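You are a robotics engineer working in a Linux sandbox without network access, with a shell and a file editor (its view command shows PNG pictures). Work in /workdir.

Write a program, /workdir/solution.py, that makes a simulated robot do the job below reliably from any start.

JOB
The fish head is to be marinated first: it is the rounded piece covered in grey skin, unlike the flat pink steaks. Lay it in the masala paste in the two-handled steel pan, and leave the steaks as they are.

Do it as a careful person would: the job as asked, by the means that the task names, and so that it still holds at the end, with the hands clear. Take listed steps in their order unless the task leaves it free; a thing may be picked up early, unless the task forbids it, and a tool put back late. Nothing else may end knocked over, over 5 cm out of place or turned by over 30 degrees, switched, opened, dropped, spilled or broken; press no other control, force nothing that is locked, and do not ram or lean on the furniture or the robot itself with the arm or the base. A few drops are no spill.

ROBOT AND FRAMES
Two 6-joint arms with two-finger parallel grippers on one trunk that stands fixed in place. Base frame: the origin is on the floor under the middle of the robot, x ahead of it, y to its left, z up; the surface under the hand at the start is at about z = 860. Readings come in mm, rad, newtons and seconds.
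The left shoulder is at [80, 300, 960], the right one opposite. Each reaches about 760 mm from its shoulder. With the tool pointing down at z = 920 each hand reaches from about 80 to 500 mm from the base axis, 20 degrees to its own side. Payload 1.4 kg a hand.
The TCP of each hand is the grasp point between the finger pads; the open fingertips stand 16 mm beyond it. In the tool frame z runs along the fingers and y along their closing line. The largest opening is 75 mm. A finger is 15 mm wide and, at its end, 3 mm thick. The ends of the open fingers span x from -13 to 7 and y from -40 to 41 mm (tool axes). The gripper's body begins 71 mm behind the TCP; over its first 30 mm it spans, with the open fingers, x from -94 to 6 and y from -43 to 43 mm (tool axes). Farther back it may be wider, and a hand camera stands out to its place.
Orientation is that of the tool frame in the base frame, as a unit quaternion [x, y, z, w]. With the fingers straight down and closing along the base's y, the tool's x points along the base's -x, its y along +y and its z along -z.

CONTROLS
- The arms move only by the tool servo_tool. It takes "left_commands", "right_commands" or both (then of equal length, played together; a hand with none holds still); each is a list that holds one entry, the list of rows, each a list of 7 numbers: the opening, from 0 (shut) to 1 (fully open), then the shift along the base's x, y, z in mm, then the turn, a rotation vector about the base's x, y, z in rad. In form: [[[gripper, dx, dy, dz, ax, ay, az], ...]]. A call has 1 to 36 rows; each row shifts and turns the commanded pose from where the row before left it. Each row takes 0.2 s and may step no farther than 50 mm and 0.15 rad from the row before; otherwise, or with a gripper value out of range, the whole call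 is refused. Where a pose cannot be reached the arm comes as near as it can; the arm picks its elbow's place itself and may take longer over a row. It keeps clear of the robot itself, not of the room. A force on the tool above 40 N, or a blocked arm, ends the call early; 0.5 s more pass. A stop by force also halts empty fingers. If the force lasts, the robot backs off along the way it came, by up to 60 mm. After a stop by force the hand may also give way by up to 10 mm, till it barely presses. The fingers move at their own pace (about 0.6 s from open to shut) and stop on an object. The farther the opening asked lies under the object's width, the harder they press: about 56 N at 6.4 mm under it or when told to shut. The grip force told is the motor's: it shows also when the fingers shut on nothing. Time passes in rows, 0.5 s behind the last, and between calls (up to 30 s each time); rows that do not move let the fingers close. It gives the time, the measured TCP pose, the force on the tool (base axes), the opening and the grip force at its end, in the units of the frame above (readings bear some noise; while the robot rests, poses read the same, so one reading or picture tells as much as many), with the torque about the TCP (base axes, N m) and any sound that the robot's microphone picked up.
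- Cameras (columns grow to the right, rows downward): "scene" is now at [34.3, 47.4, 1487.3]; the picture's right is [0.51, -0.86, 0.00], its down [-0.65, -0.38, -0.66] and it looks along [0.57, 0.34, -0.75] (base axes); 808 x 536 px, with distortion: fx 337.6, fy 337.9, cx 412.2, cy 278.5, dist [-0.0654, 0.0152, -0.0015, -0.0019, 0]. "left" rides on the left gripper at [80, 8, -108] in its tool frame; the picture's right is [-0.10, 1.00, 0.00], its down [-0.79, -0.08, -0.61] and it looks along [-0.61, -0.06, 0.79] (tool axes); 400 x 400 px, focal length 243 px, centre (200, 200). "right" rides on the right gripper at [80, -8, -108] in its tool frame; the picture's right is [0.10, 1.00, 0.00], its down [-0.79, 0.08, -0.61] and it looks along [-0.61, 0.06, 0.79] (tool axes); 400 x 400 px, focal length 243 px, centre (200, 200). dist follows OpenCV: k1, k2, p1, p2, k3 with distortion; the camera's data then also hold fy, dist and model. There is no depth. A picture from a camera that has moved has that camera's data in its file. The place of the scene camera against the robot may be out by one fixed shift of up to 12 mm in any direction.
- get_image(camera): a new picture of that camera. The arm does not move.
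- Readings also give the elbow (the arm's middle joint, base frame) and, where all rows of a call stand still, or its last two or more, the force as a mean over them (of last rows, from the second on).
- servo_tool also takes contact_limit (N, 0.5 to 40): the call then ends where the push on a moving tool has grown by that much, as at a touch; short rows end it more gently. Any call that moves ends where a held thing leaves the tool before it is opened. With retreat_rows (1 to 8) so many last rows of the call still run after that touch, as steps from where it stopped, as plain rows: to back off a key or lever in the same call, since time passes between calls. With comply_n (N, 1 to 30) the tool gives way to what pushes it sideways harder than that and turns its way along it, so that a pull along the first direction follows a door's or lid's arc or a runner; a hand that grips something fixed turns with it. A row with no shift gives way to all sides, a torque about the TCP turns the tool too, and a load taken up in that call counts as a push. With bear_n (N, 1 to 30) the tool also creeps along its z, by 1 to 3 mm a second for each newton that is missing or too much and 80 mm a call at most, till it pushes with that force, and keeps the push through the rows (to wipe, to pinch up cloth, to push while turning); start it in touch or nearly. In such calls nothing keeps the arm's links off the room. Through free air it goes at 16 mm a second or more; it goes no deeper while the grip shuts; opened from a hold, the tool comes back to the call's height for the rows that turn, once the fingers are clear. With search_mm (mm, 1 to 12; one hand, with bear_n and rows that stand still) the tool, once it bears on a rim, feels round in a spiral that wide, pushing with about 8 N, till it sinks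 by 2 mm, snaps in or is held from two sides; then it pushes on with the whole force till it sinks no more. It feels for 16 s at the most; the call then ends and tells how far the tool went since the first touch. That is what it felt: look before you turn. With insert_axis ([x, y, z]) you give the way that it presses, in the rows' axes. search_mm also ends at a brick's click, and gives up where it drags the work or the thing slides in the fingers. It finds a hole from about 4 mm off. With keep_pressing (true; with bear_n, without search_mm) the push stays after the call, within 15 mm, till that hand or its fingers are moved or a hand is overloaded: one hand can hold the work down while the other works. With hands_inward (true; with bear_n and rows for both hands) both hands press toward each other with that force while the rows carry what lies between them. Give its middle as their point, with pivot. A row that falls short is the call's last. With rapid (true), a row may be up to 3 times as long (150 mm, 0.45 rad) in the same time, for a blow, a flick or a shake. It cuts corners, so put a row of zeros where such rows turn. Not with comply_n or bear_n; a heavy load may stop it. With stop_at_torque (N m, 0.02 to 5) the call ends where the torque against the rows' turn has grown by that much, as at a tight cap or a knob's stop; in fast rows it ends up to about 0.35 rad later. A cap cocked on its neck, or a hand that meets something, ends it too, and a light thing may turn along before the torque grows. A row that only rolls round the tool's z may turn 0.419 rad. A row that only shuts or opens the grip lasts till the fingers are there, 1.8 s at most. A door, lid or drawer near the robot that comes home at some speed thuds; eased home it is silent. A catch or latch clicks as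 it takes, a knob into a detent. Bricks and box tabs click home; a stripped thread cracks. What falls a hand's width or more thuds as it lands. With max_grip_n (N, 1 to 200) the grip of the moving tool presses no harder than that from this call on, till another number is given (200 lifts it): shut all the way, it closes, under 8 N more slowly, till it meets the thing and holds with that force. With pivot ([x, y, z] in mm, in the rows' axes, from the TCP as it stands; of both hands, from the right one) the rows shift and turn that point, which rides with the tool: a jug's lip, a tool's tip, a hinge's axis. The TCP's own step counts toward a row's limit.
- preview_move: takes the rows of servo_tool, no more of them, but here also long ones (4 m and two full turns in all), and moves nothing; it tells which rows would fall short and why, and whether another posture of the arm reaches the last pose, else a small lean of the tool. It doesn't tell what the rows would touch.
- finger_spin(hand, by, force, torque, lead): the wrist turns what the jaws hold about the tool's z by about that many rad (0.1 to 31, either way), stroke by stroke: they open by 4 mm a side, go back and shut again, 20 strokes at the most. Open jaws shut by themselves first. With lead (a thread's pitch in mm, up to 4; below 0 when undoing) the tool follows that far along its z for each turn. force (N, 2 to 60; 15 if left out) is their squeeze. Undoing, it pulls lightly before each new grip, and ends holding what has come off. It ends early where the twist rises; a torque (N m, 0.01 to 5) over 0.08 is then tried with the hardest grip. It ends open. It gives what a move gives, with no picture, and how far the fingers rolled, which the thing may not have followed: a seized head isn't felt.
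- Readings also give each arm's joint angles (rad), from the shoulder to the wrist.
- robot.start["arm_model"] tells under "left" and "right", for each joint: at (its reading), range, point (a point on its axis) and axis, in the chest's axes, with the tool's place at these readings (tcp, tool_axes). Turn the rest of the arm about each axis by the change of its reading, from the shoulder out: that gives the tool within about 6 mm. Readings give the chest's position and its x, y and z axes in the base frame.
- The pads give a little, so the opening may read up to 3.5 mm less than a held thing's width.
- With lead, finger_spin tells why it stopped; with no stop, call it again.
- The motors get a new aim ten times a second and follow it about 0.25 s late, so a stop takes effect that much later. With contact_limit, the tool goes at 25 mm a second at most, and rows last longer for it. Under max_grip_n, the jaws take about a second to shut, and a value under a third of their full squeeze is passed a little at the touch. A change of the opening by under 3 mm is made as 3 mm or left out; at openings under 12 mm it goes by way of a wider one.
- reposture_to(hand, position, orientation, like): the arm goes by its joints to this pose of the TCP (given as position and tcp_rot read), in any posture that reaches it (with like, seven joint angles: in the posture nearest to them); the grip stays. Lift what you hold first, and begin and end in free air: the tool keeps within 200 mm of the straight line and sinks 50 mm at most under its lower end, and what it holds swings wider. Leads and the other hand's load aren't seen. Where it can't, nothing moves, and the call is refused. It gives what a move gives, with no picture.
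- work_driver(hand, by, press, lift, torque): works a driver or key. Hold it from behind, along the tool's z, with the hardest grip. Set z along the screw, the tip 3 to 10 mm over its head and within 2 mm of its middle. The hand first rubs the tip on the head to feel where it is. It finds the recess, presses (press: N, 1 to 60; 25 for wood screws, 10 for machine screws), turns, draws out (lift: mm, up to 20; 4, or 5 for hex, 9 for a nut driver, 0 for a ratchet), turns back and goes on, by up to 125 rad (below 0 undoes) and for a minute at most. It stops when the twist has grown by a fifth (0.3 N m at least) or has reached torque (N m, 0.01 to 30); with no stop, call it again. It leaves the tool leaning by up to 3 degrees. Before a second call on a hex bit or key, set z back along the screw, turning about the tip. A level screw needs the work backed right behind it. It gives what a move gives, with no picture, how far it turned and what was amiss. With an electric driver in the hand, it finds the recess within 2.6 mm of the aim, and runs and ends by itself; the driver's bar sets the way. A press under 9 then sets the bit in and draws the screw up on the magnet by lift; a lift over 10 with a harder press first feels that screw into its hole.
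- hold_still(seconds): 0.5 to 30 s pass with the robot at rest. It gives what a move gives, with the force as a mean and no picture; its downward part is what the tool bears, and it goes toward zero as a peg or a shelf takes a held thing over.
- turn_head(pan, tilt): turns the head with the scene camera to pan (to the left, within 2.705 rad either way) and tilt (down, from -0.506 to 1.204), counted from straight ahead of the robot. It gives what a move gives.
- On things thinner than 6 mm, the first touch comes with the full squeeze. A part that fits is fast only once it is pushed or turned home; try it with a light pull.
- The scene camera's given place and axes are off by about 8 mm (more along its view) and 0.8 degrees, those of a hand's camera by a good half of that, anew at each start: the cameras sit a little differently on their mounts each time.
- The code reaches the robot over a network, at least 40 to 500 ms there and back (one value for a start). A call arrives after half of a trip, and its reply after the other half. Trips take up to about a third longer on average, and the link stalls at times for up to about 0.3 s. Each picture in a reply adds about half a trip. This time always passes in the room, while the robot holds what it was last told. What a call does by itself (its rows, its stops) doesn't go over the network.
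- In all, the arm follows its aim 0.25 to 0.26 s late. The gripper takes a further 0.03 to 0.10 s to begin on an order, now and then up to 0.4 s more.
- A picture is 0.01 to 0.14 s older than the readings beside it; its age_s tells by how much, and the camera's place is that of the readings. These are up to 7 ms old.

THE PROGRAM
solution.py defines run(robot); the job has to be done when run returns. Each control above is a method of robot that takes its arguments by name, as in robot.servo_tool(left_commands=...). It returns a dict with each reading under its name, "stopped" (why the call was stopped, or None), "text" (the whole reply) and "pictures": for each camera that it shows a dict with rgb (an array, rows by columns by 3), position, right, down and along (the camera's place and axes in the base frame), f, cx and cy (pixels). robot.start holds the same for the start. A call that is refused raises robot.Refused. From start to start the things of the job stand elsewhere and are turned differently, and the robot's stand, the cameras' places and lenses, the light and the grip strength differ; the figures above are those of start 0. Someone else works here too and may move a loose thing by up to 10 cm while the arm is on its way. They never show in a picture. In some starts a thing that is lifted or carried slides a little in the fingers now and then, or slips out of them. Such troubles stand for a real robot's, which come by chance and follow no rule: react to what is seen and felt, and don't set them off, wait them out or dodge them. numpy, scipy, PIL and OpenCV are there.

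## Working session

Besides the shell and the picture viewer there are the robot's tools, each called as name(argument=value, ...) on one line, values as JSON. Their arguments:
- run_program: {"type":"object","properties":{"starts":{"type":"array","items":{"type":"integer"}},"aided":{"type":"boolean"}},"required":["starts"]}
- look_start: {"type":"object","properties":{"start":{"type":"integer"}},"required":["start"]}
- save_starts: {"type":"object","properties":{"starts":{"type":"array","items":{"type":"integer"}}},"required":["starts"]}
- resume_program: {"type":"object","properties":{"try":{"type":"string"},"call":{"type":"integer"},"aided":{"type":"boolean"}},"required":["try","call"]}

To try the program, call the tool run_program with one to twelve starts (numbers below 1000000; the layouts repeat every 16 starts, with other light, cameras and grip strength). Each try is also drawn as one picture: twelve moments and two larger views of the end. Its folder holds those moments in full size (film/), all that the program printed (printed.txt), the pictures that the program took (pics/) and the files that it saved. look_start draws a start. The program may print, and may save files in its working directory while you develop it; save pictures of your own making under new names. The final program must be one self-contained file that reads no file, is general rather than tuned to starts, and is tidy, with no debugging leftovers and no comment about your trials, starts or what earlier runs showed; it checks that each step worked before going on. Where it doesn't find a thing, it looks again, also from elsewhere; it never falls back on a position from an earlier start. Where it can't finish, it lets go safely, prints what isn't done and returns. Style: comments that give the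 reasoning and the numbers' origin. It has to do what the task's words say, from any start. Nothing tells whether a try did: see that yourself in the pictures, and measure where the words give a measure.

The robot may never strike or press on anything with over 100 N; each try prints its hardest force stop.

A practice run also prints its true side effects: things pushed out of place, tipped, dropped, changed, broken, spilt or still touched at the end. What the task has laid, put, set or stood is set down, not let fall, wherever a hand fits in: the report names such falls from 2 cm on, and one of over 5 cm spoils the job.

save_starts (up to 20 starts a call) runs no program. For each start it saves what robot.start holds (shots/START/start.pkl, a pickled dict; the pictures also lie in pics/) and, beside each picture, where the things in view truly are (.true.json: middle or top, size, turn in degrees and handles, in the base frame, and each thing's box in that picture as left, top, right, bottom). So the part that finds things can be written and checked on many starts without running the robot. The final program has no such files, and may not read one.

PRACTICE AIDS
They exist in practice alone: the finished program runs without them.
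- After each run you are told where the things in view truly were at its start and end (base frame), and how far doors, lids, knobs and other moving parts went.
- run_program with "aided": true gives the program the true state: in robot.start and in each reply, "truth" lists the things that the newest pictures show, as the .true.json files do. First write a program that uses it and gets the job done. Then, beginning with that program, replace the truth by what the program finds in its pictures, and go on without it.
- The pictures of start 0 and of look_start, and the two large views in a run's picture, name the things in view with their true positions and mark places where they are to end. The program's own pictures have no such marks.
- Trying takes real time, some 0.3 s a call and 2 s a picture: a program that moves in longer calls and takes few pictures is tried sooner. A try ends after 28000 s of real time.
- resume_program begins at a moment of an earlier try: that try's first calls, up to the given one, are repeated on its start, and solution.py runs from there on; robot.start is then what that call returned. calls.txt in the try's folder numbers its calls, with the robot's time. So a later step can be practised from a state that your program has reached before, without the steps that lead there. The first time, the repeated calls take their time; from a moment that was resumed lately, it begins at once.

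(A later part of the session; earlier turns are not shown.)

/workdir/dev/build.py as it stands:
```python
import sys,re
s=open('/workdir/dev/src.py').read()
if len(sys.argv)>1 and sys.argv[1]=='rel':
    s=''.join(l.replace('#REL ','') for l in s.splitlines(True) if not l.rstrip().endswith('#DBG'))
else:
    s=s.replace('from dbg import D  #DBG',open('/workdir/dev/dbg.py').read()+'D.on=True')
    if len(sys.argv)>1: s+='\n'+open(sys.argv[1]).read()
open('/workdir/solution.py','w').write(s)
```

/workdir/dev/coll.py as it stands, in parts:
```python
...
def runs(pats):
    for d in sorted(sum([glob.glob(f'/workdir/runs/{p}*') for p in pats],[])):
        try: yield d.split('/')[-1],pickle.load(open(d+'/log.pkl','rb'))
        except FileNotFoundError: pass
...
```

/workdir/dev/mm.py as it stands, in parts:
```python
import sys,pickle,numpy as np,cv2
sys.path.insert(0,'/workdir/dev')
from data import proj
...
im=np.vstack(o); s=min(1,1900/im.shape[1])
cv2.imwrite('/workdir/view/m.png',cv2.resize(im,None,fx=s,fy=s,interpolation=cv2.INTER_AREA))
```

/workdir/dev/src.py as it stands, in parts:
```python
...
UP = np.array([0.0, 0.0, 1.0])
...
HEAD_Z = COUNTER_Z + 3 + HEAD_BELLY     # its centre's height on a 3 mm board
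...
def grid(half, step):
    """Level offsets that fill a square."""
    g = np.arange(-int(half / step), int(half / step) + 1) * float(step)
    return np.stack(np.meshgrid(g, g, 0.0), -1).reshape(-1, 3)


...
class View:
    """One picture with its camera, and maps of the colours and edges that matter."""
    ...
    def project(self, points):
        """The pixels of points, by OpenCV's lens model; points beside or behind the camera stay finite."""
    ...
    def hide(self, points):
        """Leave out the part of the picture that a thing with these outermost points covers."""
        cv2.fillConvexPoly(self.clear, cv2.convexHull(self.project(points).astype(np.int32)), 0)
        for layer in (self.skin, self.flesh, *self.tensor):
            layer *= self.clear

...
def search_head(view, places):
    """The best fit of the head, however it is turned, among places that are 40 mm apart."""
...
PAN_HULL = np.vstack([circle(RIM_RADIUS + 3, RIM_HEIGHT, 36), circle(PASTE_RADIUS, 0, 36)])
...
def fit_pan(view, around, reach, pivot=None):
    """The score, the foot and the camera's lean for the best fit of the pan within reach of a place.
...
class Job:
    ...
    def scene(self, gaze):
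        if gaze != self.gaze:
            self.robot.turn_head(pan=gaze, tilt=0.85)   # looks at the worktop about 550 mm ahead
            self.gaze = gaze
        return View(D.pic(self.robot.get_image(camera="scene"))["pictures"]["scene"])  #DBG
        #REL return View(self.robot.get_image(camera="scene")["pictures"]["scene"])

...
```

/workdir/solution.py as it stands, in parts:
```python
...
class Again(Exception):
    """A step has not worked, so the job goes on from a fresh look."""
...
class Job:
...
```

run_program(starts=[2004,2005,2006,2007,2008,2009,2010,2011,2012,2013,2016,2017])

```text
start 2004: the program ran to its end; ended at 133 s after 67 calls; force stops 0; side effects: none; picture: runs/024_start2004/film.png
truly, at the start (base frame, mm): fish head middle [757.0, 105.0, 877.0]; kadai top [460.0, -27.0, 864.0], turned -93.0 degrees; cumin cup middle [663.0, -349.0, 885.0], turned -90.0 degrees; kadai pan middle [460.0, -27.0, 907.0], turned -93.0 degrees; mustard cup middle [702.0, -301.0, 885.0], turned -90.0 degrees; garam masala cup middle [685.0, -408.0, 885.0], turned -90.0 degrees; chilli cup middle [724.0, -359.0, 885.0], turned -90.0 degrees; round spice box middle [724.0, -359.0, 890.0], turned -90.0 degrees; coriander cup middle [763.0, -311.0, 885.0], turned -90.0 degrees; black pepper cup middle [746.0, -417.0, 884.0], turned -90.0 degrees; bag of flour middle [561.0, 184.0, 568.0], turned -90.0 degrees; turmeric cup middle [785.0, -369.0, 885.0], turned -90.0 degrees; spice spoon middle [787.0, -381.0, 907.0], turned -110.0 degrees; top counter unit drawer middle [571.0, 635.0, 736.0], slid to 0.0 (shut 0.0, open 475.0); spice box lid middle [676.0, -601.0, 874.0], turned -90.0 degrees; semolina plate middle [765.0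, 530.0, 873.0], turned -90.0 degrees
truly, at the end (base frame, mm): fish head middle [452.0, -18.0, 878.0]; kadai top [460.0, -27.0, 864.0], turned -93.0 degrees; kadai pan middle [460.0, -27.0, 907.0], turned -93.0 degrees; cumin cup middle [663.0, -349.0, 885.0], turned -90.0 degrees; garam masala cup middle [685.0, -408.0, 885.0], turned -90.0 degrees; mustard cup middle [702.0, -301.0, 885.0], turned -90.0 degrees; chilli cup middle [724.0, -359.0, 885.0], turned -90.0 degrees; round spice box middle [724.0, -359.0, 890.0], turned -90.0 degrees
truly, parts that move: top counter unit drawer slides from 0 (shut) to 475 (open) mm: 0 at the start, 0 to 0 on the way, 0 at the end; left stove knob turns from 0 (shut) to 170 (open) degrees: 0 at the start, 0 to 0 on the way, 0 at the end; right stove knob turns from 0 (shut) to 170 (open) degrees: 0 at the start, 0 to 0 on the way, 0 at the end; left counter cupboard door turns from 0 (shut) to 108 (open) degrees: 0 at the start, 0 to 0 on the way, 0 at the end
Looking again: the fish head lay too far off for a full grip and has been drawn nearer.
Done: the fish head lies in the paste.

start 2005: the program ran to its end; ended at 74 s after 42 calls; force stops 0; side effects: none; picture: runs/024_start2005/film.png
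truly, at the start (base frame, mm): fish head middle [707.0, 155.0, 877.0]; kadai top [401.0, -103.0, 864.0], turned 164.0 degrees; mustard cup middle [653.0, -251.0, 885.0], turned -89.0 degrees; chilli cup middle [677.0, -309.0, 885.0], turned -89.0 degrees; round spice box middle [677.0, -309.0, 890.0], turned -89.0 degrees; coriander cup middle [715.0, -260.0, 885.0], turned -89.0 degrees; turmeric cup middle [738.0, -318.0, 885.0], turned -89.0 degrees; spice spoon middle [740.0, -330.0, 907.0], turned -109.0 degrees; kadai pan middle [401.0, -103.0, 907.0], turned 164.0 degrees; spice box lid middle [626.0, -551.0, 874.0], turned -90.0 degrees; tomato middle [843.0, -321.0, 890.0]; clear bottle middle [804.0, -484.0, 941.0], turned -90.0 degrees; bag of flour middle [511.0, 234.0, 568.0], turned -90.0 degrees; red bottle cap middle [804.0, -484.0, 1017.0], turned -90.0 degrees; blue work mat middle [784.0, -33.0, 861.0], turned -90.0 degrees; coriander bunch middle [896.0, -248.0, 897.0]
truly, at the end (base frame, mm): fish head middle [404.0, -98.0, 878.0]; kadai top [401.0, -103.0, 864.0], turned 164.0 degrees; kadai pan middle [401.0, -103.0, 907.0], turned 164.0 degrees; cumin cup middle [615.0, -300.0, 885.0], turned -89.0 degrees; garam masala cup middle [638.0, -358.0, 885.0], turned -89.0 degrees; mustard cup middle [653.0, -251.0, 885.0], turned -89.0 degrees; chilli cup middle [677.0, -309.0, 885.0], turned -89.0 degrees; round spice box middle [677.0, -309.0, 890.0], turned -89.0 degrees; spice box lid middle [626.0, -551.0, 874.0], turned -90.0 degrees; black pepper cup middle [700.0, -367.0, 884.0], turned -89.0 degrees; coriander cup middle [715.0, -260.0, 885.0], turned -89.0 degrees
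truly, parts that move: left stove knob turns from 0 (shut) to 170 (open) degrees: 0 at the start, 0 to 0 on the way, 0 at the end
Done: the fish head lies in the paste.

start 2006: the program ran to its end; ended at 82 s after 40 calls; force stops 0; side effects: none; picture: runs/024_start2006/film.png
truly, at the start (base frame, mm): fish head middle [707.0, 55.0, 877.0]; kadai top [403.0, -147.0, 864.0], turned -9.0 degrees; cumin cup middle [613.0, -399.0, 885.0], turned -90.0 degrees; kadai pan middle [403.0, -147.0, 907.0], turned -9.0 degrees; chilli cup middle [674.0, -409.0, 885.0], turned -90.0 degrees; round spice box middle [674.0, -409.0, 890.0], turned -90.0 degrees; garam masala cup middle [635.0, -458.0, 885.0], turned -90.0 degrees; coriander cup middle [713.0, -361.0, 885.0], turned -90.0 degrees; black pepper cup middle [696.0, -467.0, 884.0], turned -90.0 degrees; turmeric cup middle [735.0, -419.0, 885.0], turned -90.0 degrees; spice spoon middle [737.0, -431.0, 907.0], turned -110.0 degrees; blue work mat middle [784.0, -133.0, 861.0], turned -90.0 degrees; top counter unit drawer middle [521.0, 585.0, 736.0], slid to 0.0 (shut 0.0, open 475.0); semolina plate middle [715.0, 480.0, 873.0], turned -90.0 degrees; large fish steak middle [789.0, -75.0, 872.0]; spice box lid middle [626.0, -651.0, 874.0], turned -90.0 degrees
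truly, at the end (base frame, mm): fish head middle [404.0, -141.0, 878.0]; kadai top [403.0, -147.0, 864.0], turned -9.0 degrees; kadai pan middle [403.0, -147.0, 907.0], turned -9.0 degrees; cumin cup middle [613.0, -399.0, 885.0], turned -90.0 degrees; mustard cup middle [652.0, -351.0, 885.0], turned -90.0 degrees; garam masala cup middle [635.0, -458.0, 885.0], turned -90.0 degrees; chilli cup middle [674.0, -409.0, 885.0], turned -90.0 degrees; round spice box middle [674.0, -409.0, 890.0], turned -90.0 degrees; coriander cup middle [713.0, -361.0, 885.0], turned -90.0 degrees; top counter unit drawer middle [521.0, 585.0, 736.0], slid to 0.0 (shut 0.0, open 475.0); black pepper cup middle [696.0, -467.0, 884.0], turned -90.0 degrees
truly, parts that move: top counter unit drawer slides from 0 (shut) to 475 (open) mm: 0 at the start, 0 to 0 on the way, 0 at the end; left stove knob turns from 0 (shut) to 170 (open) degrees: 0 at the start, 0 to 0 on the way, 0 at the end; right stove knob turns from 0 (shut) to 170 (open) degrees: 0 at the start, 0 to 0 on the way, 0 at the end
Done: the fish head lies in the paste.

start 2007: the program ran to its end; ended at 72 s after 40 calls; force stops 0; side effects: none; picture: runs/024_start2007/film.png
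truly, at the start (base frame, mm): fish head middle [707.0, 55.0, 877.0]; kadai top [399.0, -92.0, 864.0], turned 88.0 degrees; kadai pan middle [399.0, -92.0, 907.0], turned 88.0 degrees; mustard cup middle [652.0, -351.0, 885.0], turned -90.0 degrees; garam masala cup middle [635.0, -458.0, 885.0], turned -90.0 degrees; round spice box middle [674.0, -409.0, 890.0], turned -90.0 degrees; coriander cup middle [713.0, -361.0, 885.0], turned -90.0 degrees; black pepper cup middle [696.0, -467.0, 884.0], turned -90.0 degrees; top counter unit drawer middle [521.0, 585.0, 736.0], slid to 0.0 (shut 0.0, open 475.0); spice spoon middle [737.0, -431.0, 907.0], turned -110.0 degrees; semolina plate middle [715.0, 480.0, 873.0], turned -90.0 degrees; bag of flour middle [511.0, 134.0, 568.0], turned -90.0 degrees; spice box lid middle [626.0, -651.0, 874.0], turned -90.0 degrees; blue work mat middle [784.0, -133.0, 861.0], turned -90.0 degrees; second counter unit drawer middle [521.0, 585.0, 591.0], slid to 0.0 (shut 0.0, open 475.0); green leaf platter middle [822.0, 186.0, 874.0], turned -90.0 degrees
truly, at the end (base frame, mm): fish head middle [398.0, -87.0, 878.0]; kadai top [399.0, -92.0, 864.0], turned 88.0 degrees; kadai pan middle [399.0, -92.0, 907.0], turned 88.0 degrees; cumin cup middle [613.0, -399.0, 885.0], turned -90.0 degrees; mustard cup middle [652.0, -351.0, 885.0], turned -90.0 degrees; garam masala cup middle [635.0, -458.0, 885.0], turned -90.0 degrees; chilli cup middle [674.0, -409.0, 885.0], turned -90.0 degrees; round spice box middle [674.0, -409.0, 890.0], turned -90.0 degrees; coriander cup middle [713.0, -361.0, 885.0], turned -90.0 degrees; top counter unit drawer middle [521.0, 585.0, 736.0], slid to 0.0 (shut 0.0, open 475.0); black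 pepper cup middle [696.0, -467.0, 884.0], turned -90.0 degrees
truly, parts that move: top counter unit drawer slides from 0 (shut) to 475 (open) mm: 0 at the start, 0 to 0 on the way, 0 at the end; second counter unit drawer slides from 0 (shut) to 475 (open) mm: 0 at the start, 0 to 0 on the way, 0 at the end; left stove knob turns from 0 (shut) to 170 (open) degrees: 0 at the start, 0 to 0 on the way, 0 at the end; right stove knob turns from 0 (shut) to 170 (open) degrees: 0 at the start, 0 to 0 on the way, 0 at the end
Done: the fish head lies in the paste.

start 2008: the program ran to its end; ended at 71 s after 40 calls; force stops 0; side effects: none; picture: runs/024_start2008/film.png
truly, at the start (base frame, mm): fish head middle [707.0, 55.0, 877.0]; kadai top [453.0, -42.0, 864.0], turned 0.0 degrees; kadai pan middle [453.0, -42.0, 907.0], turned 0.0 degrees; cumin cup middle [613.0, -399.0, 885.0], turned -90.0 degrees; top counter unit drawer middle [521.0, 585.0, 736.0], slid to 0.0 (shut 0.0, open 475.0); mustard cup middle [652.0, -351.0, 885.0], turned -90.0 degrees; semolina plate middle [715.0, 480.0, 873.0], turned -90.0 degrees; garam masala cup middle [635.0, -458.0, 885.0], turned -90.0 degrees; bag of flour middle [511.0, 134.0, 568.0], turned -90.0 degrees; chilli cup middle [674.0, -409.0, 885.0], turned -90.0 degrees; round spice box middle [674.0, -409.0, 890.0], turned -90.0 degrees; coriander cup middle [713.0, -361.0, 885.0], turned -90.0 degrees; black pepper cup middle [696.0, -467.0, 884.0], turned -90.0 degrees; second counter unit drawer middle [521.0, 585.0, 591.0], slid to 0.0 (shut 0.0, open 475.0); green leaf platter middle [822.0, 186.0, 874.0], turned -90.0 degrees; turmeric cup middle [735.0, -419.0, 885.0],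 turned -90.0 degrees
truly, at the end (base frame, mm): fish head middle [455.0, -33.0, 878.0]; kadai top [453.0, -42.0, 864.0], turned 0.0 degrees; cumin cup middle [613.0, -399.0, 885.0], turned -90.0 degrees; kadai pan middle [453.0, -42.0, 907.0], turned 0.0 degrees; mustard cup middle [652.0, -351.0, 885.0], turned -90.0 degrees; garam masala cup middle [635.0, -458.0, 885.0], turned -90.0 degrees; chilli cup middle [674.0, -409.0, 885.0], turned -90.0 degrees; round spice box middle [674.0, -409.0, 890.0], turned -90.0 degrees; top counter unit drawer middle [521.0, 585.0, 736.0], slid to 0.0 (shut 0.0, open 475.0); coriander cup middle [713.0, -361.0, 885.0], turned -90.0 degrees; black pepper cup middle [696.0, -467.0, 884.0], turned -90.0 degrees
truly, parts that move: top counter unit drawer slides from 0 (shut) to 475 (open) mm: 0 at the start, 0 to 0 on the way, 0 at the end; second counter unit drawer slides from 0 (shut) to 475 (open) mm: 0 at the start, 0 to 0 on the way, 0 at the end; left stove knob turns from 0 (shut) to 170 (open) degrees: 0 at the start, 0 to 0 on the way, 0 at the end; right stove knob turns from 0 (shut) to 170 (open) degrees: 0 at the start, 0 to 0 on the way, 0 at the end
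Done: the fish head lies in the paste.

start 2009: the program ran to its end; ended at 70 s after 40 calls; force stops 0; side effects: none; picture: runs/024_start2009/film.png
truly, at the start (base frame, mm): fish head middle [707.0, 55.0, 877.0]; kadai top [440.0, 8.0, 864.0], turned -175.0 degrees; mustard cup middle [652.0, -351.0, 885.0], turned -90.0 degrees; garam masala cup middle [635.0, -458.0, 885.0], turned -90.0 degrees; kadai pan middle [440.0, 8.0, 907.0], turned -175.0 degrees; round spice box middle [674.0, -409.0, 890.0], turned -90.0 degrees; coriander cup middle [713.0, -361.0, 885.0], turned -90.0 degrees; top counter unit drawer middle [521.0, 585.0, 736.0], slid to 0.0 (shut 0.0, open 475.0); black pepper cup middle [696.0, -467.0, 884.0], turned -90.0 degrees; semolina plate middle [715.0, 480.0, 873.0], turned -90.0 degrees; spice spoon middle [737.0, -431.0, 907.0], turned -110.0 degrees; bag of flour middle [511.0, 134.0, 568.0], turned -90.0 degrees; blue work mat middle [784.0, -133.0, 861.0], turned -90.0 degrees; second counter unit drawer middle [521.0, 585.0, 591.0], slid to 0.0 (shut 0.0, open 475.0); green leaf platter middle [822.0, 186.0, 874.0], turned -90.0 degrees
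truly, at the end (base frame, mm): fish head middle [440.0, 16.0, 878.0]; kadai top [440.0, 8.0, 864.0], turned -175.0 degrees; cumin cup middle [613.0, -399.0, 885.0], turned -90.0 degrees; kadai pan middle [440.0, 8.0, 907.0], turned -175.0 degrees; mustard cup middle [652.0, -351.0, 885.0], turned -90.0 degrees; garam masala cup middle [635.0, -458.0, 885.0], turned -90.0 degrees; chilli cup middle [674.0, -409.0, 885.0], turned -90.0 degrees; round spice box middle [674.0, -409.0, 890.0], turned -90.0 degrees; coriander cup middle [713.0, -361.0, 885.0], turned -90.0 degrees; top counter unit drawer middle [521.0, 585.0, 736.0], slid to 0.0 (shut 0.0, open 475.0); black pepper cup middle [696.0, -467.0, 884.0], turned -90.0 degrees
truly, parts that move: top counter unit drawer slides from 0 (shut) to 475 (open) mm: 0 at the start, 0 to 0 on the way, 0 at the end; second counter unit drawer slides from 0 (shut) to 475 (open) mm: 0 at the start, 0 to 0 on the way, 0 at the end; left stove knob turns from 0 (shut) to 170 (open) degrees: 0 at the start, 0 to 0 on the way, 0 at the end; right stove knob turns from 0 (shut) to 170 (open) degrees: 0 at the start, 0 to 0 on the way, 0 at the end
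Done: the fish head lies in the paste.

start 2010: the program ran to its end; ended at 80 s after 43 calls; force stops 0; side effects: none; picture: runs/024_start2010/film.png
truly, at the start (base frame, mm): fish head middle [707.0, 55.0, 877.0]; kadai top [451.0, -142.0, 864.0], turned -3.0 degrees; kadai pan middle [451.0, -142.0, 907.0], turned -3.0 degrees; cumin cup middle [613.0, -399.0, 885.0], turned -90.0 degrees; top counter unit drawer middle [521.0, 585.0, 736.0], slid to 0.0 (shut 0.0, open 475.0); mustard cup middle [652.0, -351.0, 885.0], turned -90.0 degrees; garam masala cup middle [635.0, -458.0, 885.0], turned -90.0 degrees; semolina plate middle [715.0, 480.0, 873.0], turned -90.0 degrees; chilli cup middle [674.0, -409.0, 885.0], turned -90.0 degrees; round spice box middle [674.0, -409.0, 890.0], turned -90.0 degrees; bag of flour middle [511.0, 134.0, 568.0], turned -90.0 degrees; coriander cup middle [713.0, -361.0, 885.0], turned -90.0 degrees; black pepper cup middle [696.0, -467.0, 884.0], turned -90.0 degrees; second counter unit drawer middle [521.0, 585.0, 591.0], slid to 0.0 (shut 0.0, open 475.0); green leaf platter middle [822.0, 186.0, 874.0], turned -90.0 degrees; turmeric cup middle [735.0, -419.0, 885.0], turned -90.0 degrees
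truly, at the end (base frame, mm): fish head middle [443.0, -135.0, 878.0]; kadai top [451.0, -142.0, 864.0], turned -3.0 degrees; kadai pan middle [451.0, -142.0, 907.0], turned -3.0 degrees; cumin cup middle [613.0, -399.0, 885.0], turned -90.0 degrees; mustard cup middle [652.0, -351.0, 885.0], turned -90.0 degrees; garam masala cup middle [635.0, -458.0, 885.0], turned -90.0 degrees; chilli cup middle [674.0, -409.0, 885.0], turned -90.0 degrees; round spice box middle [674.0, -409.0, 890.0], turned -90.0 degrees; coriander cup middle [713.0, -361.0, 885.0], turned -90.0 degrees; top counter unit drawer middle [521.0, 585.0, 736.0], slid to 0.0 (shut 0.0, open 475.0); black pepper cup middle [696.0, -467.0, 884.0], turned -90.0 degrees
truly, parts that move: top counter unit drawer slides from 0 (shut) to 475 (open) mm: 0 at the start, 0 to 0 on the way, 0 at the end; second counter unit drawer slides from 0 (shut) to 475 (open) mm: 0 at the start, 0 to 0 on the way, 0 at the end; left stove knob turns from 0 (shut) to 170 (open) degrees: 0 at the start, 0 to 0 on the way, 0 at the end; right stove knob turns from 0 (shut) to 170 (open) degrees: 0 at the start, 0 to 0 on the way, 0 at the end
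Done: the fish head lies in the paste.

start 2011: the program ran to its end; ended at 85 s after 41 calls; force stops 0; side effects: none; picture: runs/024_start2011/film.png
truly, at the start (base frame, mm): fish head middle [707.0, 55.0, 877.0]; kadai top [394.0, -107.0, 864.0], turned 162.0 degrees; kadai pan middle [394.0, -107.0, 907.0], turned 162.0 degrees; mustard cup middle [652.0, -351.0, 885.0], turned -90.0 degrees; garam masala cup middle [635.0, -458.0, 885.0], turned -90.0 degrees; round spice box middle [674.0, -409.0, 890.0], turned -90.0 degrees; coriander cup middle [713.0, -361.0, 885.0], turned -90.0 degrees; black pepper cup middle [696.0, -467.0, 884.0], turned -90.0 degrees; top counter unit drawer middle [521.0, 585.0, 736.0], slid to 0.0 (shut 0.0, open 475.0); turmeric cup middle [735.0, -419.0, 885.0], turned -90.0 degrees; spice spoon middle [737.0, -431.0, 907.0], turned -110.0 degrees; semolina plate middle [715.0, 480.0, 873.0], turned -90.0 degrees; bag of flour middle [511.0, 134.0, 568.0], turned -90.0 degrees; spice box lid middle [626.0, -651.0, 874.0], turned -90.0 degrees; blue work mat middle [784.0, -133.0, 861.0], turned -90.0 degrees; second counter unit drawer middle [521.0, 585.0, 591.0], slid to 0.0 (shut 0.0, open 475.0)
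truly, at the end (base frame, mm): fish head middle [392.0, -109.0, 878.0]; kadai top [394.0, -107.0, 864.0], turned 162.0 degrees; kadai pan middle [394.0, -107.0, 907.0], turned 162.0 degrees; cumin cup middle [613.0, -399.0, 885.0], turned -90.0 degrees; mustard cup middle [652.0, -351.0, 885.0], turned -90.0 degrees; garam masala cup middle [635.0, -458.0, 885.0], turned -90.0 degrees; chilli cup middle [674.0, -409.0, 885.0], turned -90.0 degrees; round spice box middle [674.0, -409.0, 890.0], turned -90.0 degrees; coriander cup middle [713.0, -361.0, 885.0], turned -90.0 degrees; top counter unit drawer middle [521.0, 585.0, 736.0], slid to 0.0 (shut 0.0, open 475.0); black pepper cup middle [696.0, -467.0, 884.0], turned -90.0 degrees
truly, parts that move: top counter unit drawer slides from 0 (shut) to 475 (open) mm: 0 at the start, 0 to 0 on the way, 0 at the end; second counter unit drawer slides from 0 (shut) to 475 (open) mm: 0 at the start, 0 to 0 on the way, 0 at the end; left stove knob turns from 0 (shut) to 170 (open) degrees: 0 at the start, 0 to 0 on the way, 0 at the end; right stove knob turns from 0 (shut) to 170 (open) degrees: 0 at the start, 0 to 0 on the way, 0 at the end
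Done: the fish head lies in the paste.

start 2012: the program ran to its end; ended at 87 s after 43 calls; force stops 0; side effects: none; picture: runs/024_start2012/film.png
truly, at the start (base frame, mm): fish head middle [707.0, 55.0, 877.0]; kadai top [423.0, -53.0, 864.0], turned 179.0 degrees; kadai pan middle [423.0, -53.0, 907.0], turned 179.0 degrees; cumin cup middle [613.0, -399.0, 885.0], turned -90.0 degrees; top counter unit drawer middle [521.0, 585.0, 736.0], slid to 0.0 (shut 0.0, open 475.0); mustard cup middle [652.0, -351.0, 885.0], turned -90.0 degrees; garam masala cup middle [635.0, -458.0, 885.0], turned -90.0 degrees; semolina plate middle [715.0, 480.0, 873.0], turned -90.0 degrees; chilli cup middle [674.0, -409.0, 885.0], turned -90.0 degrees; round spice box middle [674.0, -409.0, 890.0], turned -90.0 degrees; bag of flour middle [511.0, 134.0, 568.0], turned -90.0 degrees; coriander cup middle [713.0, -361.0, 885.0], turned -90.0 degrees; black pepper cup middle [696.0, -467.0, 884.0], turned -90.0 degrees; second counter unit drawer middle [521.0, 585.0, 591.0], slid to 0.0 (shut 0.0, open 475.0); green leaf platter middle [822.0, 186.0, 874.0], turned -90.0 degrees; turmeric cup middle [735.0, -419.0, 885.0], turned -90.0 degrees
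truly, at the end (base frame, mm): fish head middle [423.0, -47.0, 878.0]; kadai top [423.0, -53.0, 864.0], turned 179.0 degrees; kadai pan middle [423.0, -53.0, 907.0], turned 179.0 degrees; cumin cup middle [613.0, -399.0, 885.0], turned -90.0 degrees; mustard cup middle [652.0, -351.0, 885.0], turned -90.0 degrees; garam masala cup middle [635.0, -458.0, 885.0], turned -90.0 degrees; chilli cup middle [674.0, -409.0, 885.0], turned -90.0 degrees; round spice box middle [674.0, -409.0, 890.0], turned -90.0 degrees; coriander cup middle [713.0, -361.0, 885.0], turned -90.0 degrees; top counter unit drawer middle [521.0, 585.0, 736.0], slid to 0.0 (shut 0.0, open 475.0); black pepper cup middle [696.0, -467.0, 884.0], turned -90.0 degrees
truly, parts that move: top counter unit drawer slides from 0 (shut) to 475 (open) mm: 0 at the start, 0 to 0 on the way, 0 at the end; second counter unit drawer slides from 0 (shut) to 475 (open) mm: 0 at the start, 0 to 0 on the way, 0 at the end; left stove knob turns from 0 (shut) to 170 (open) degrees: 0 at the start, 0 to 0 on the way, 0 at the end; right stove knob turns from 0 (shut) to 170 (open) degrees: 0 at the start, 0 to 0 on the way, 0 at the end; left counter cupboard door turns from 0 (shut) to 108 (open) degrees: 0 at the start, 0 to 0 on the way, 0 at the end
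Done: the fish head lies in the paste.

start 2013: the program ran to its end; ended at 123 s after 66 calls; force stops 0; side effects: none; picture: runs/024_start2013/film.png
truly, at the start (base frame, mm): fish head middle [757.0, 105.0, 877.0]; kadai top [452.0, 64.0, 864.0], turned 22.0 degrees; kadai pan middle [452.0, 64.0, 907.0], turned 22.0 degrees; cumin cup middle [663.0, -349.0, 885.0], turned -90.0 degrees; mustard cup middle [702.0, -301.0, 885.0], turned -90.0 degrees; garam masala cup middle [685.0, -408.0, 885.0], turned -90.0 degrees; chilli cup middle [724.0, -359.0, 885.0], turned -90.0 degrees; round spice box middle [724.0, -359.0, 890.0], turned -90.0 degrees; coriander cup middle [763.0, -311.0, 885.0], turned -90.0 degrees; black pepper cup middle [746.0, -417.0, 884.0], turned -90.0 degrees; bag of flour middle [561.0, 184.0, 568.0], turned -90.0 degrees; turmeric cup middle [785.0, -369.0, 885.0], turned -90.0 degrees; spice spoon middle [787.0, -381.0, 907.0], turned -110.0 degrees; top counter unit drawer middle [571.0, 635.0, 736.0], slid to 0.0 (shut 0.0, open 475.0); spice box lid middle [676.0, -601.0, 874.0], turned -90.0 degrees; semolina plate middle [765.0, 530.0, 873.0], turned -90.0 degrees
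truly, at the end (base frame, mm): fish head middle [440.0, 69.0, 878.0]; kadai top [452.0, 64.0, 864.0], turned 22.0 degrees; kadai pan middle [452.0, 64.0, 907.0], turned 22.0 degrees; cumin cup middle [663.0, -349.0, 885.0], turned -90.0 degrees; garam masala cup middle [685.0, -408.0, 885.0], turned -90.0 degrees; mustard cup middle [702.0, -301.0, 885.0], turned -90.0 degrees; chilli cup middle [724.0, -359.0, 885.0], turned -90.0 degrees; round spice box middle [724.0, -359.0, 890.0], turned -90.0 degrees
truly, parts that move: top counter unit drawer slides from 0 (shut) to 475 (open) mm: 0 at the start, 0 to 0 on the way, 0 at the end; left stove knob turns from 0 (shut) to 170 (open) degrees: 0 at the start, 0 to 0 on the way, 0 at the end; right stove knob turns from 0 (shut) to 170 (open) degrees: 0 at the start, 0 to 0 on the way, 0 at the end; left counter cupboard door turns from 0 (shut) to 108 (open) degrees: 0 at the start, 0 to 0 on the way, 0 at the end
Looking again: the fish head lay too far off for a full grip and has been drawn nearer.
Done: the fish head lies in the paste.

start 2016: the program ran to its end; ended at 72 s after 41 calls; force stops 0; side effects: none; picture: runs/024_start2016/film.png
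truly, at the start (base frame, mm): fish head middle [707.0, 55.0, 877.0]; kadai top [440.0, 8.0, 864.0], turned -176.0 degrees; cumin cup middle [613.0, -399.0, 885.0], turned -90.0 degrees; mustard cup middle [652.0, -351.0, 885.0], turned -90.0 degrees; garam masala cup middle [635.0, -458.0, 885.0], turned -90.0 degrees; chilli cup middle [674.0, -409.0, 885.0], turned -90.0 degrees; round spice box middle [674.0, -409.0, 890.0], turned -90.0 degrees; kadai pan middle [440.0, 8.0, 907.0], turned -176.0 degrees; coriander cup middle [713.0, -361.0, 885.0], turned -90.0 degrees; top counter unit drawer middle [521.0, 585.0, 736.0], slid to 0.0 (shut 0.0, open 475.0); turmeric cup middle [735.0, -419.0, 885.0], turned -90.0 degrees; spice spoon middle [737.0, -431.0, 907.0], turned -110.0 degrees; semolina plate middle [715.0, 480.0, 873.0], turned -90.0 degrees; bag of flour middle [511.0, 134.0, 568.0], turned -90.0 degrees; spice box lid middle [626.0, -651.0, 874.0], turned -90.0 degrees; blue work mat middle [784.0, -133.0, 861.0], turned -90.0 degrees
truly, at the end (base frame, mm): fish head middle [440.0, 13.0, 878.0]; kadai top [440.0, 8.0, 864.0], turned -176.0 degrees; cumin cup middle [613.0, -399.0, 885.0], turned -90.0 degrees; kadai pan middle [440.0, 8.0, 907.0], turned -176.0 degrees; mustard cup middle [652.0, -351.0, 885.0], turned -90.0 degrees; garam masala cup middle [635.0, -458.0, 885.0], turned -90.0 degrees; chilli cup middle [674.0, -409.0, 885.0], turned -90.0 degrees; round spice box middle [674.0, -409.0, 890.0], turned -90.0 degrees; coriander cup middle [713.0, -361.0, 885.0], turned -90.0 degrees; top counter unit drawer middle [521.0, 585.0, 736.0], slid to 0.0 (shut 0.0, open 475.0); black pepper cup middle [696.0, -467.0, 884.0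], turned -90.0 degrees
truly, parts that move: top counter unit drawer slides from 0 (shut) to 475 (open) mm: 0 at the start, 0 to 0 on the way, 0 at the end; left stove knob turns from 0 (shut) to 170 (open) degrees: 0 at the start, 0 to 0 on the way, 0 at the end
Done: the fish head lies in the paste.

start 2017: the program ran to its end; ended at 76 s after 41 calls; force stops 0; side effects: none; picture: runs/024_start2017/film.png
truly, at the start (base frame, mm): fish head middle [707.0, -145.0, 877.0]; kadai top [384.0, -183.0, 864.0], turned 3.0 degrees; kadai pan middle [384.0, -183.0, 907.0], turned 3.0 degrees; top counter unit drawer middle [521.0, 385.0, 736.0], slid to 0.0 (shut 0.0, open 475.0); large fish steak middle [748.0, -203.0, 871.0]; blue work mat middle [784.0, -333.0, 861.0], turned -90.0 degrees; large fish steak middle [789.0, -275.0, 872.0]; steel chopping board middle [787.0, -200.0, 862.0], turned -90.0 degrees; semolina plate middle [715.0, 280.0, 873.0], turned -90.0 degrees; second counter unit drawer middle [521.0, 385.0, 591.0], slid to 0.0 (shut 0.0, open 475.0); medium fish steak middle [822.0, -220.0, 871.0]; small fish steak middle [806.0, -145.0, 873.0]; round spice box middle [674.0, -609.0, 890.0], turned -90.0 degrees; medium fish steak middle [875.0, -178.0, 873.0]; small fish steak middle [863.0, -141.0, 871.0]; small fish steak middle [897.0, -273.0, 872.0]
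truly, at the end (base frame, mm): fish head middle [379.0, -174.0, 878.0]; kadai top [384.0, -183.0, 864.0], turned 3.0 degrees; kadai pan middle [384.0, -183.0, 907.0], turned 3.0 degrees; top counter unit drawer middle [521.0, 385.0, 736.0], slid to 0.0 (shut 0.0, open 475.0); cumin cup middle [613.0, -599.0, 885.0], turned -90.0 degrees; mustard cup middle [652.0, -551.0, 885.0], turned -90.0 degrees; semolina plate middle [715.0, 280.0, 873.0], turned -90.0 degrees
truly, parts that move: top counter unit drawer slides from 0 (shut) to 475 (open) mm: 0 at the start, 0 to 0 on the way, 0 at the end; second counter unit drawer slides from 0 (shut) to 475 (open) mm: 0 at the start, 0 to 0 on the way, 0 at the end; left stove knob turns from 0 (shut) to 170 (open) degrees: 0 at the start, 0 to 0 on the way, 0 at the end; right stove knob turns from 0 (shut) to 170 (open) degrees: 0 at the start, 0 to 0 on the way, 0 at the end; left counter cupboard door turns from 0 (shut) to 108 (open) degrees: 0 at the start, 0 to 0 on the way, 0 at the end
Done: the fish head lies in the paste.
```

```bash
cd /workdir; cat > dev/fin.py <<'E'
import sys,glob,json,numpy as np,cv2
sys.path.insert(0,'/workdir/dev')
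from src import *
tiles=[]
for d in sorted(sum([glob.glob(f'/workdir/runs/{p}*') for p in sys.argv[1:]],[])):
    F=sorted(glob.glob(d+'/pics/*scene.png')); F=[f for f in F if not f.split('/')[-1].startswith('000')]
    def load(f):
        p=json.load(open(f[:-4]+'.json')); p['rgb']=cv2.imread(f)[...,::-1].copy(); return p
    a,b=load(F[0]),load(F[-1]); va=View(a); _,foot,_=fit_pan(va,np.array([550,0,860.]),600)
    places = np.array([550, 0, HEAD_Z]) + grid(600, 40); places = places[(places[:, 0] > 250) & (places[:, 0] < 900)]
    va.hide(foot+PAN_HULL); h=search_head(va,places).centre
    def crop(im,c,w): return cv2.resize(cv2.getRectSubPix(im[...,::-1].copy(),(w,w),tuple(map(float,c))),(160,160),interpolation=cv2.INTER_CUBIC)
    c=va.project(h+[70,-50,0]); A,B=crop(a['rgb'],c,110),crop(b['rgb'],c,110)
    df=np.clip(3*cv2.GaussianBlur(np.abs(A.astype(float)-B*A.mean()/B.mean()),(0,0),1),0,255).astype(np.uint8)
    t=np.hstack([B,df,crop(b['rgb'],va.project(foot+30*UP),110)]); cv2.putText(t,d.split('start')[1],(3,14),0,0.5,(0,255,255),1); tiles.append(t)
while len(tiles)%3: tiles.append(0*tiles[0])
cv2.imwrite('/workdir/view/m.png',np.vstack([np.hstack(tiles[i:i+3]) for i in range(0,len(tiles),3)]))
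E
python dev/fin.py 024
```

```text
(no output)
```

View /workdir/view/m.png

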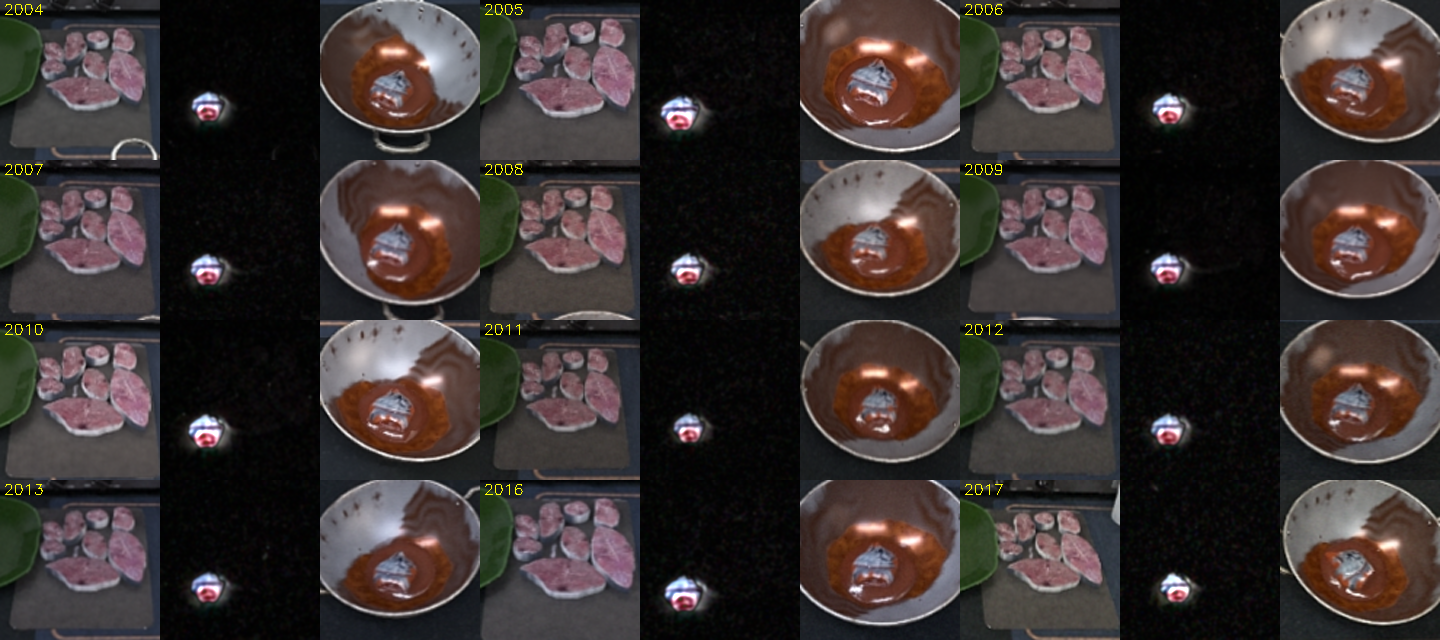

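View /workdir/runs/024_start2013/film.png

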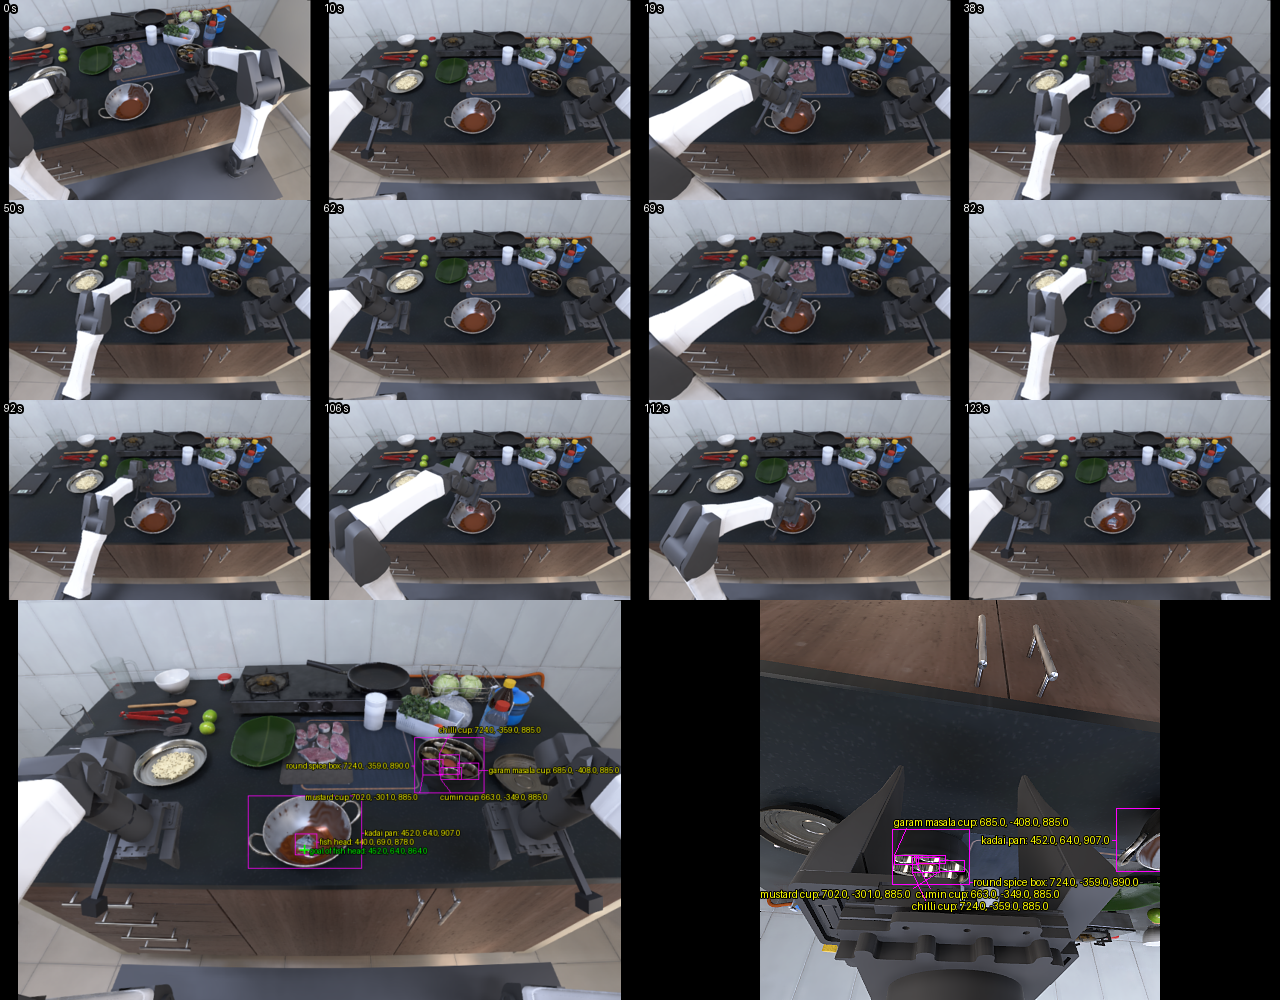

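```bash
cd /workdir/dev; cp ../solution.py release_024.py; cat > x_giveup.py <<'E'
def lay(self, pan): raise Again('the pan is no longer where it stood')
Job.lay = lay
ATTEMPTS = 2
E
python build.py x_giveup.py; grep -n -i -E "trial|start [0-9]|earlier|run [0-9]|tried|debug|open\(" release_024.py
```

```text
(no output)
```

run_program(starts=[418], aided=true)

```text
start 418: the program ran to its end; ended at 83 s after 43 calls; force stops 0; side effects: none; picture: runs/025_start418/film.png
truly, at the start (base frame, mm): fish head middle [707.0, 55.0, 877.0]; kadai top [406.0, -161.0, 864.0], turned 75.0 degrees; cumin cup middle [613.0, -399.0, 885.0], turned -90.0 degrees; kadai pan middle [406.0, -161.0, 907.0], turned 75.0 degrees; chilli cup middle [674.0, -409.0, 885.0], turned -90.0 degrees; round spice box middle [674.0, -409.0, 890.0], turned -90.0 degrees; garam masala cup middle [635.0, -458.0, 885.0], turned -90.0 degrees; coriander cup middle [713.0, -361.0, 885.0], turned -90.0 degrees; black pepper cup middle [696.0, -467.0, 884.0], turned -90.0 degrees; turmeric cup middle [735.0, -419.0, 885.0], turned -90.0 degrees; spice spoon middle [737.0, -431.0, 907.0], turned -110.0 degrees; blue work mat middle [784.0, -133.0, 861.0], turned -90.0 degrees; top counter unit drawer middle [521.0, 585.0, 736.0], slid to 0.0 (shut 0.0, open 475.0); semolina plate middle [715.0, 480.0, 873.0], turned -90.0 degrees; spice box lid middle [626.0, -651.0, 874.0], turned -90.0 degrees; large fish steak middle [789.0, -75.0, 872.0]
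truly, at the end (base frame, mm): fish head middle [704.0, 54.0, 878.0]; kadai top [406.0, -161.0, 864.0], turned 75.0 degrees; kadai pan middle [406.0, -161.0, 907.0], turned 75.0 degrees; cumin cup middle [613.0, -399.0, 885.0], turned -90.0 degrees; mustard cup middle [652.0, -351.0, 885.0], turned -90.0 degrees; garam masala cup middle [635.0, -458.0, 885.0], turned -90.0 degrees; chilli cup middle [674.0, -409.0, 885.0], turned -90.0 degrees; round spice box middle [674.0, -409.0, 890.0], turned -90.0 degrees; coriander cup middle [713.0, -361.0, 885.0], turned -90.0 degrees; black pepper cup middle [696.0, -467.0, 884.0], turned -90.0 degrees; top counter unit drawer middle [521.0, 585.0, 736.0], slid to 0.0 (shut 0.0, open 475.0)
truly, parts that move: top counter unit drawer slides from 0 (shut) to 475 (open) mm: 0 at the start, 0 to 0 on the way, 0 at the end; left stove knob turns from 0 (shut) to 170 (open) degrees: 0 at the start, 0 to 0 on the way, 0 at the end; right stove knob turns from 0 (shut) to 170 (open) degrees: 0 at the start, 0 to 0 on the way, 0 at the end
Looking again: the pan is no longer where it stood.
Looking again: the pan is no longer where it stood.
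Not done: the fish head is not laid in the paste, as the pan is no longer where it stood.
```

```bash
cd /workdir/dev; python build.py rel; md5sum ../solution.py release_024.py
```

```text
55c90e9fc1d511bac783f3f5f4e9de6e  ../solution.py
55c90e9fc1d511bac783f3f5f4e9de6e  release_024.py
```

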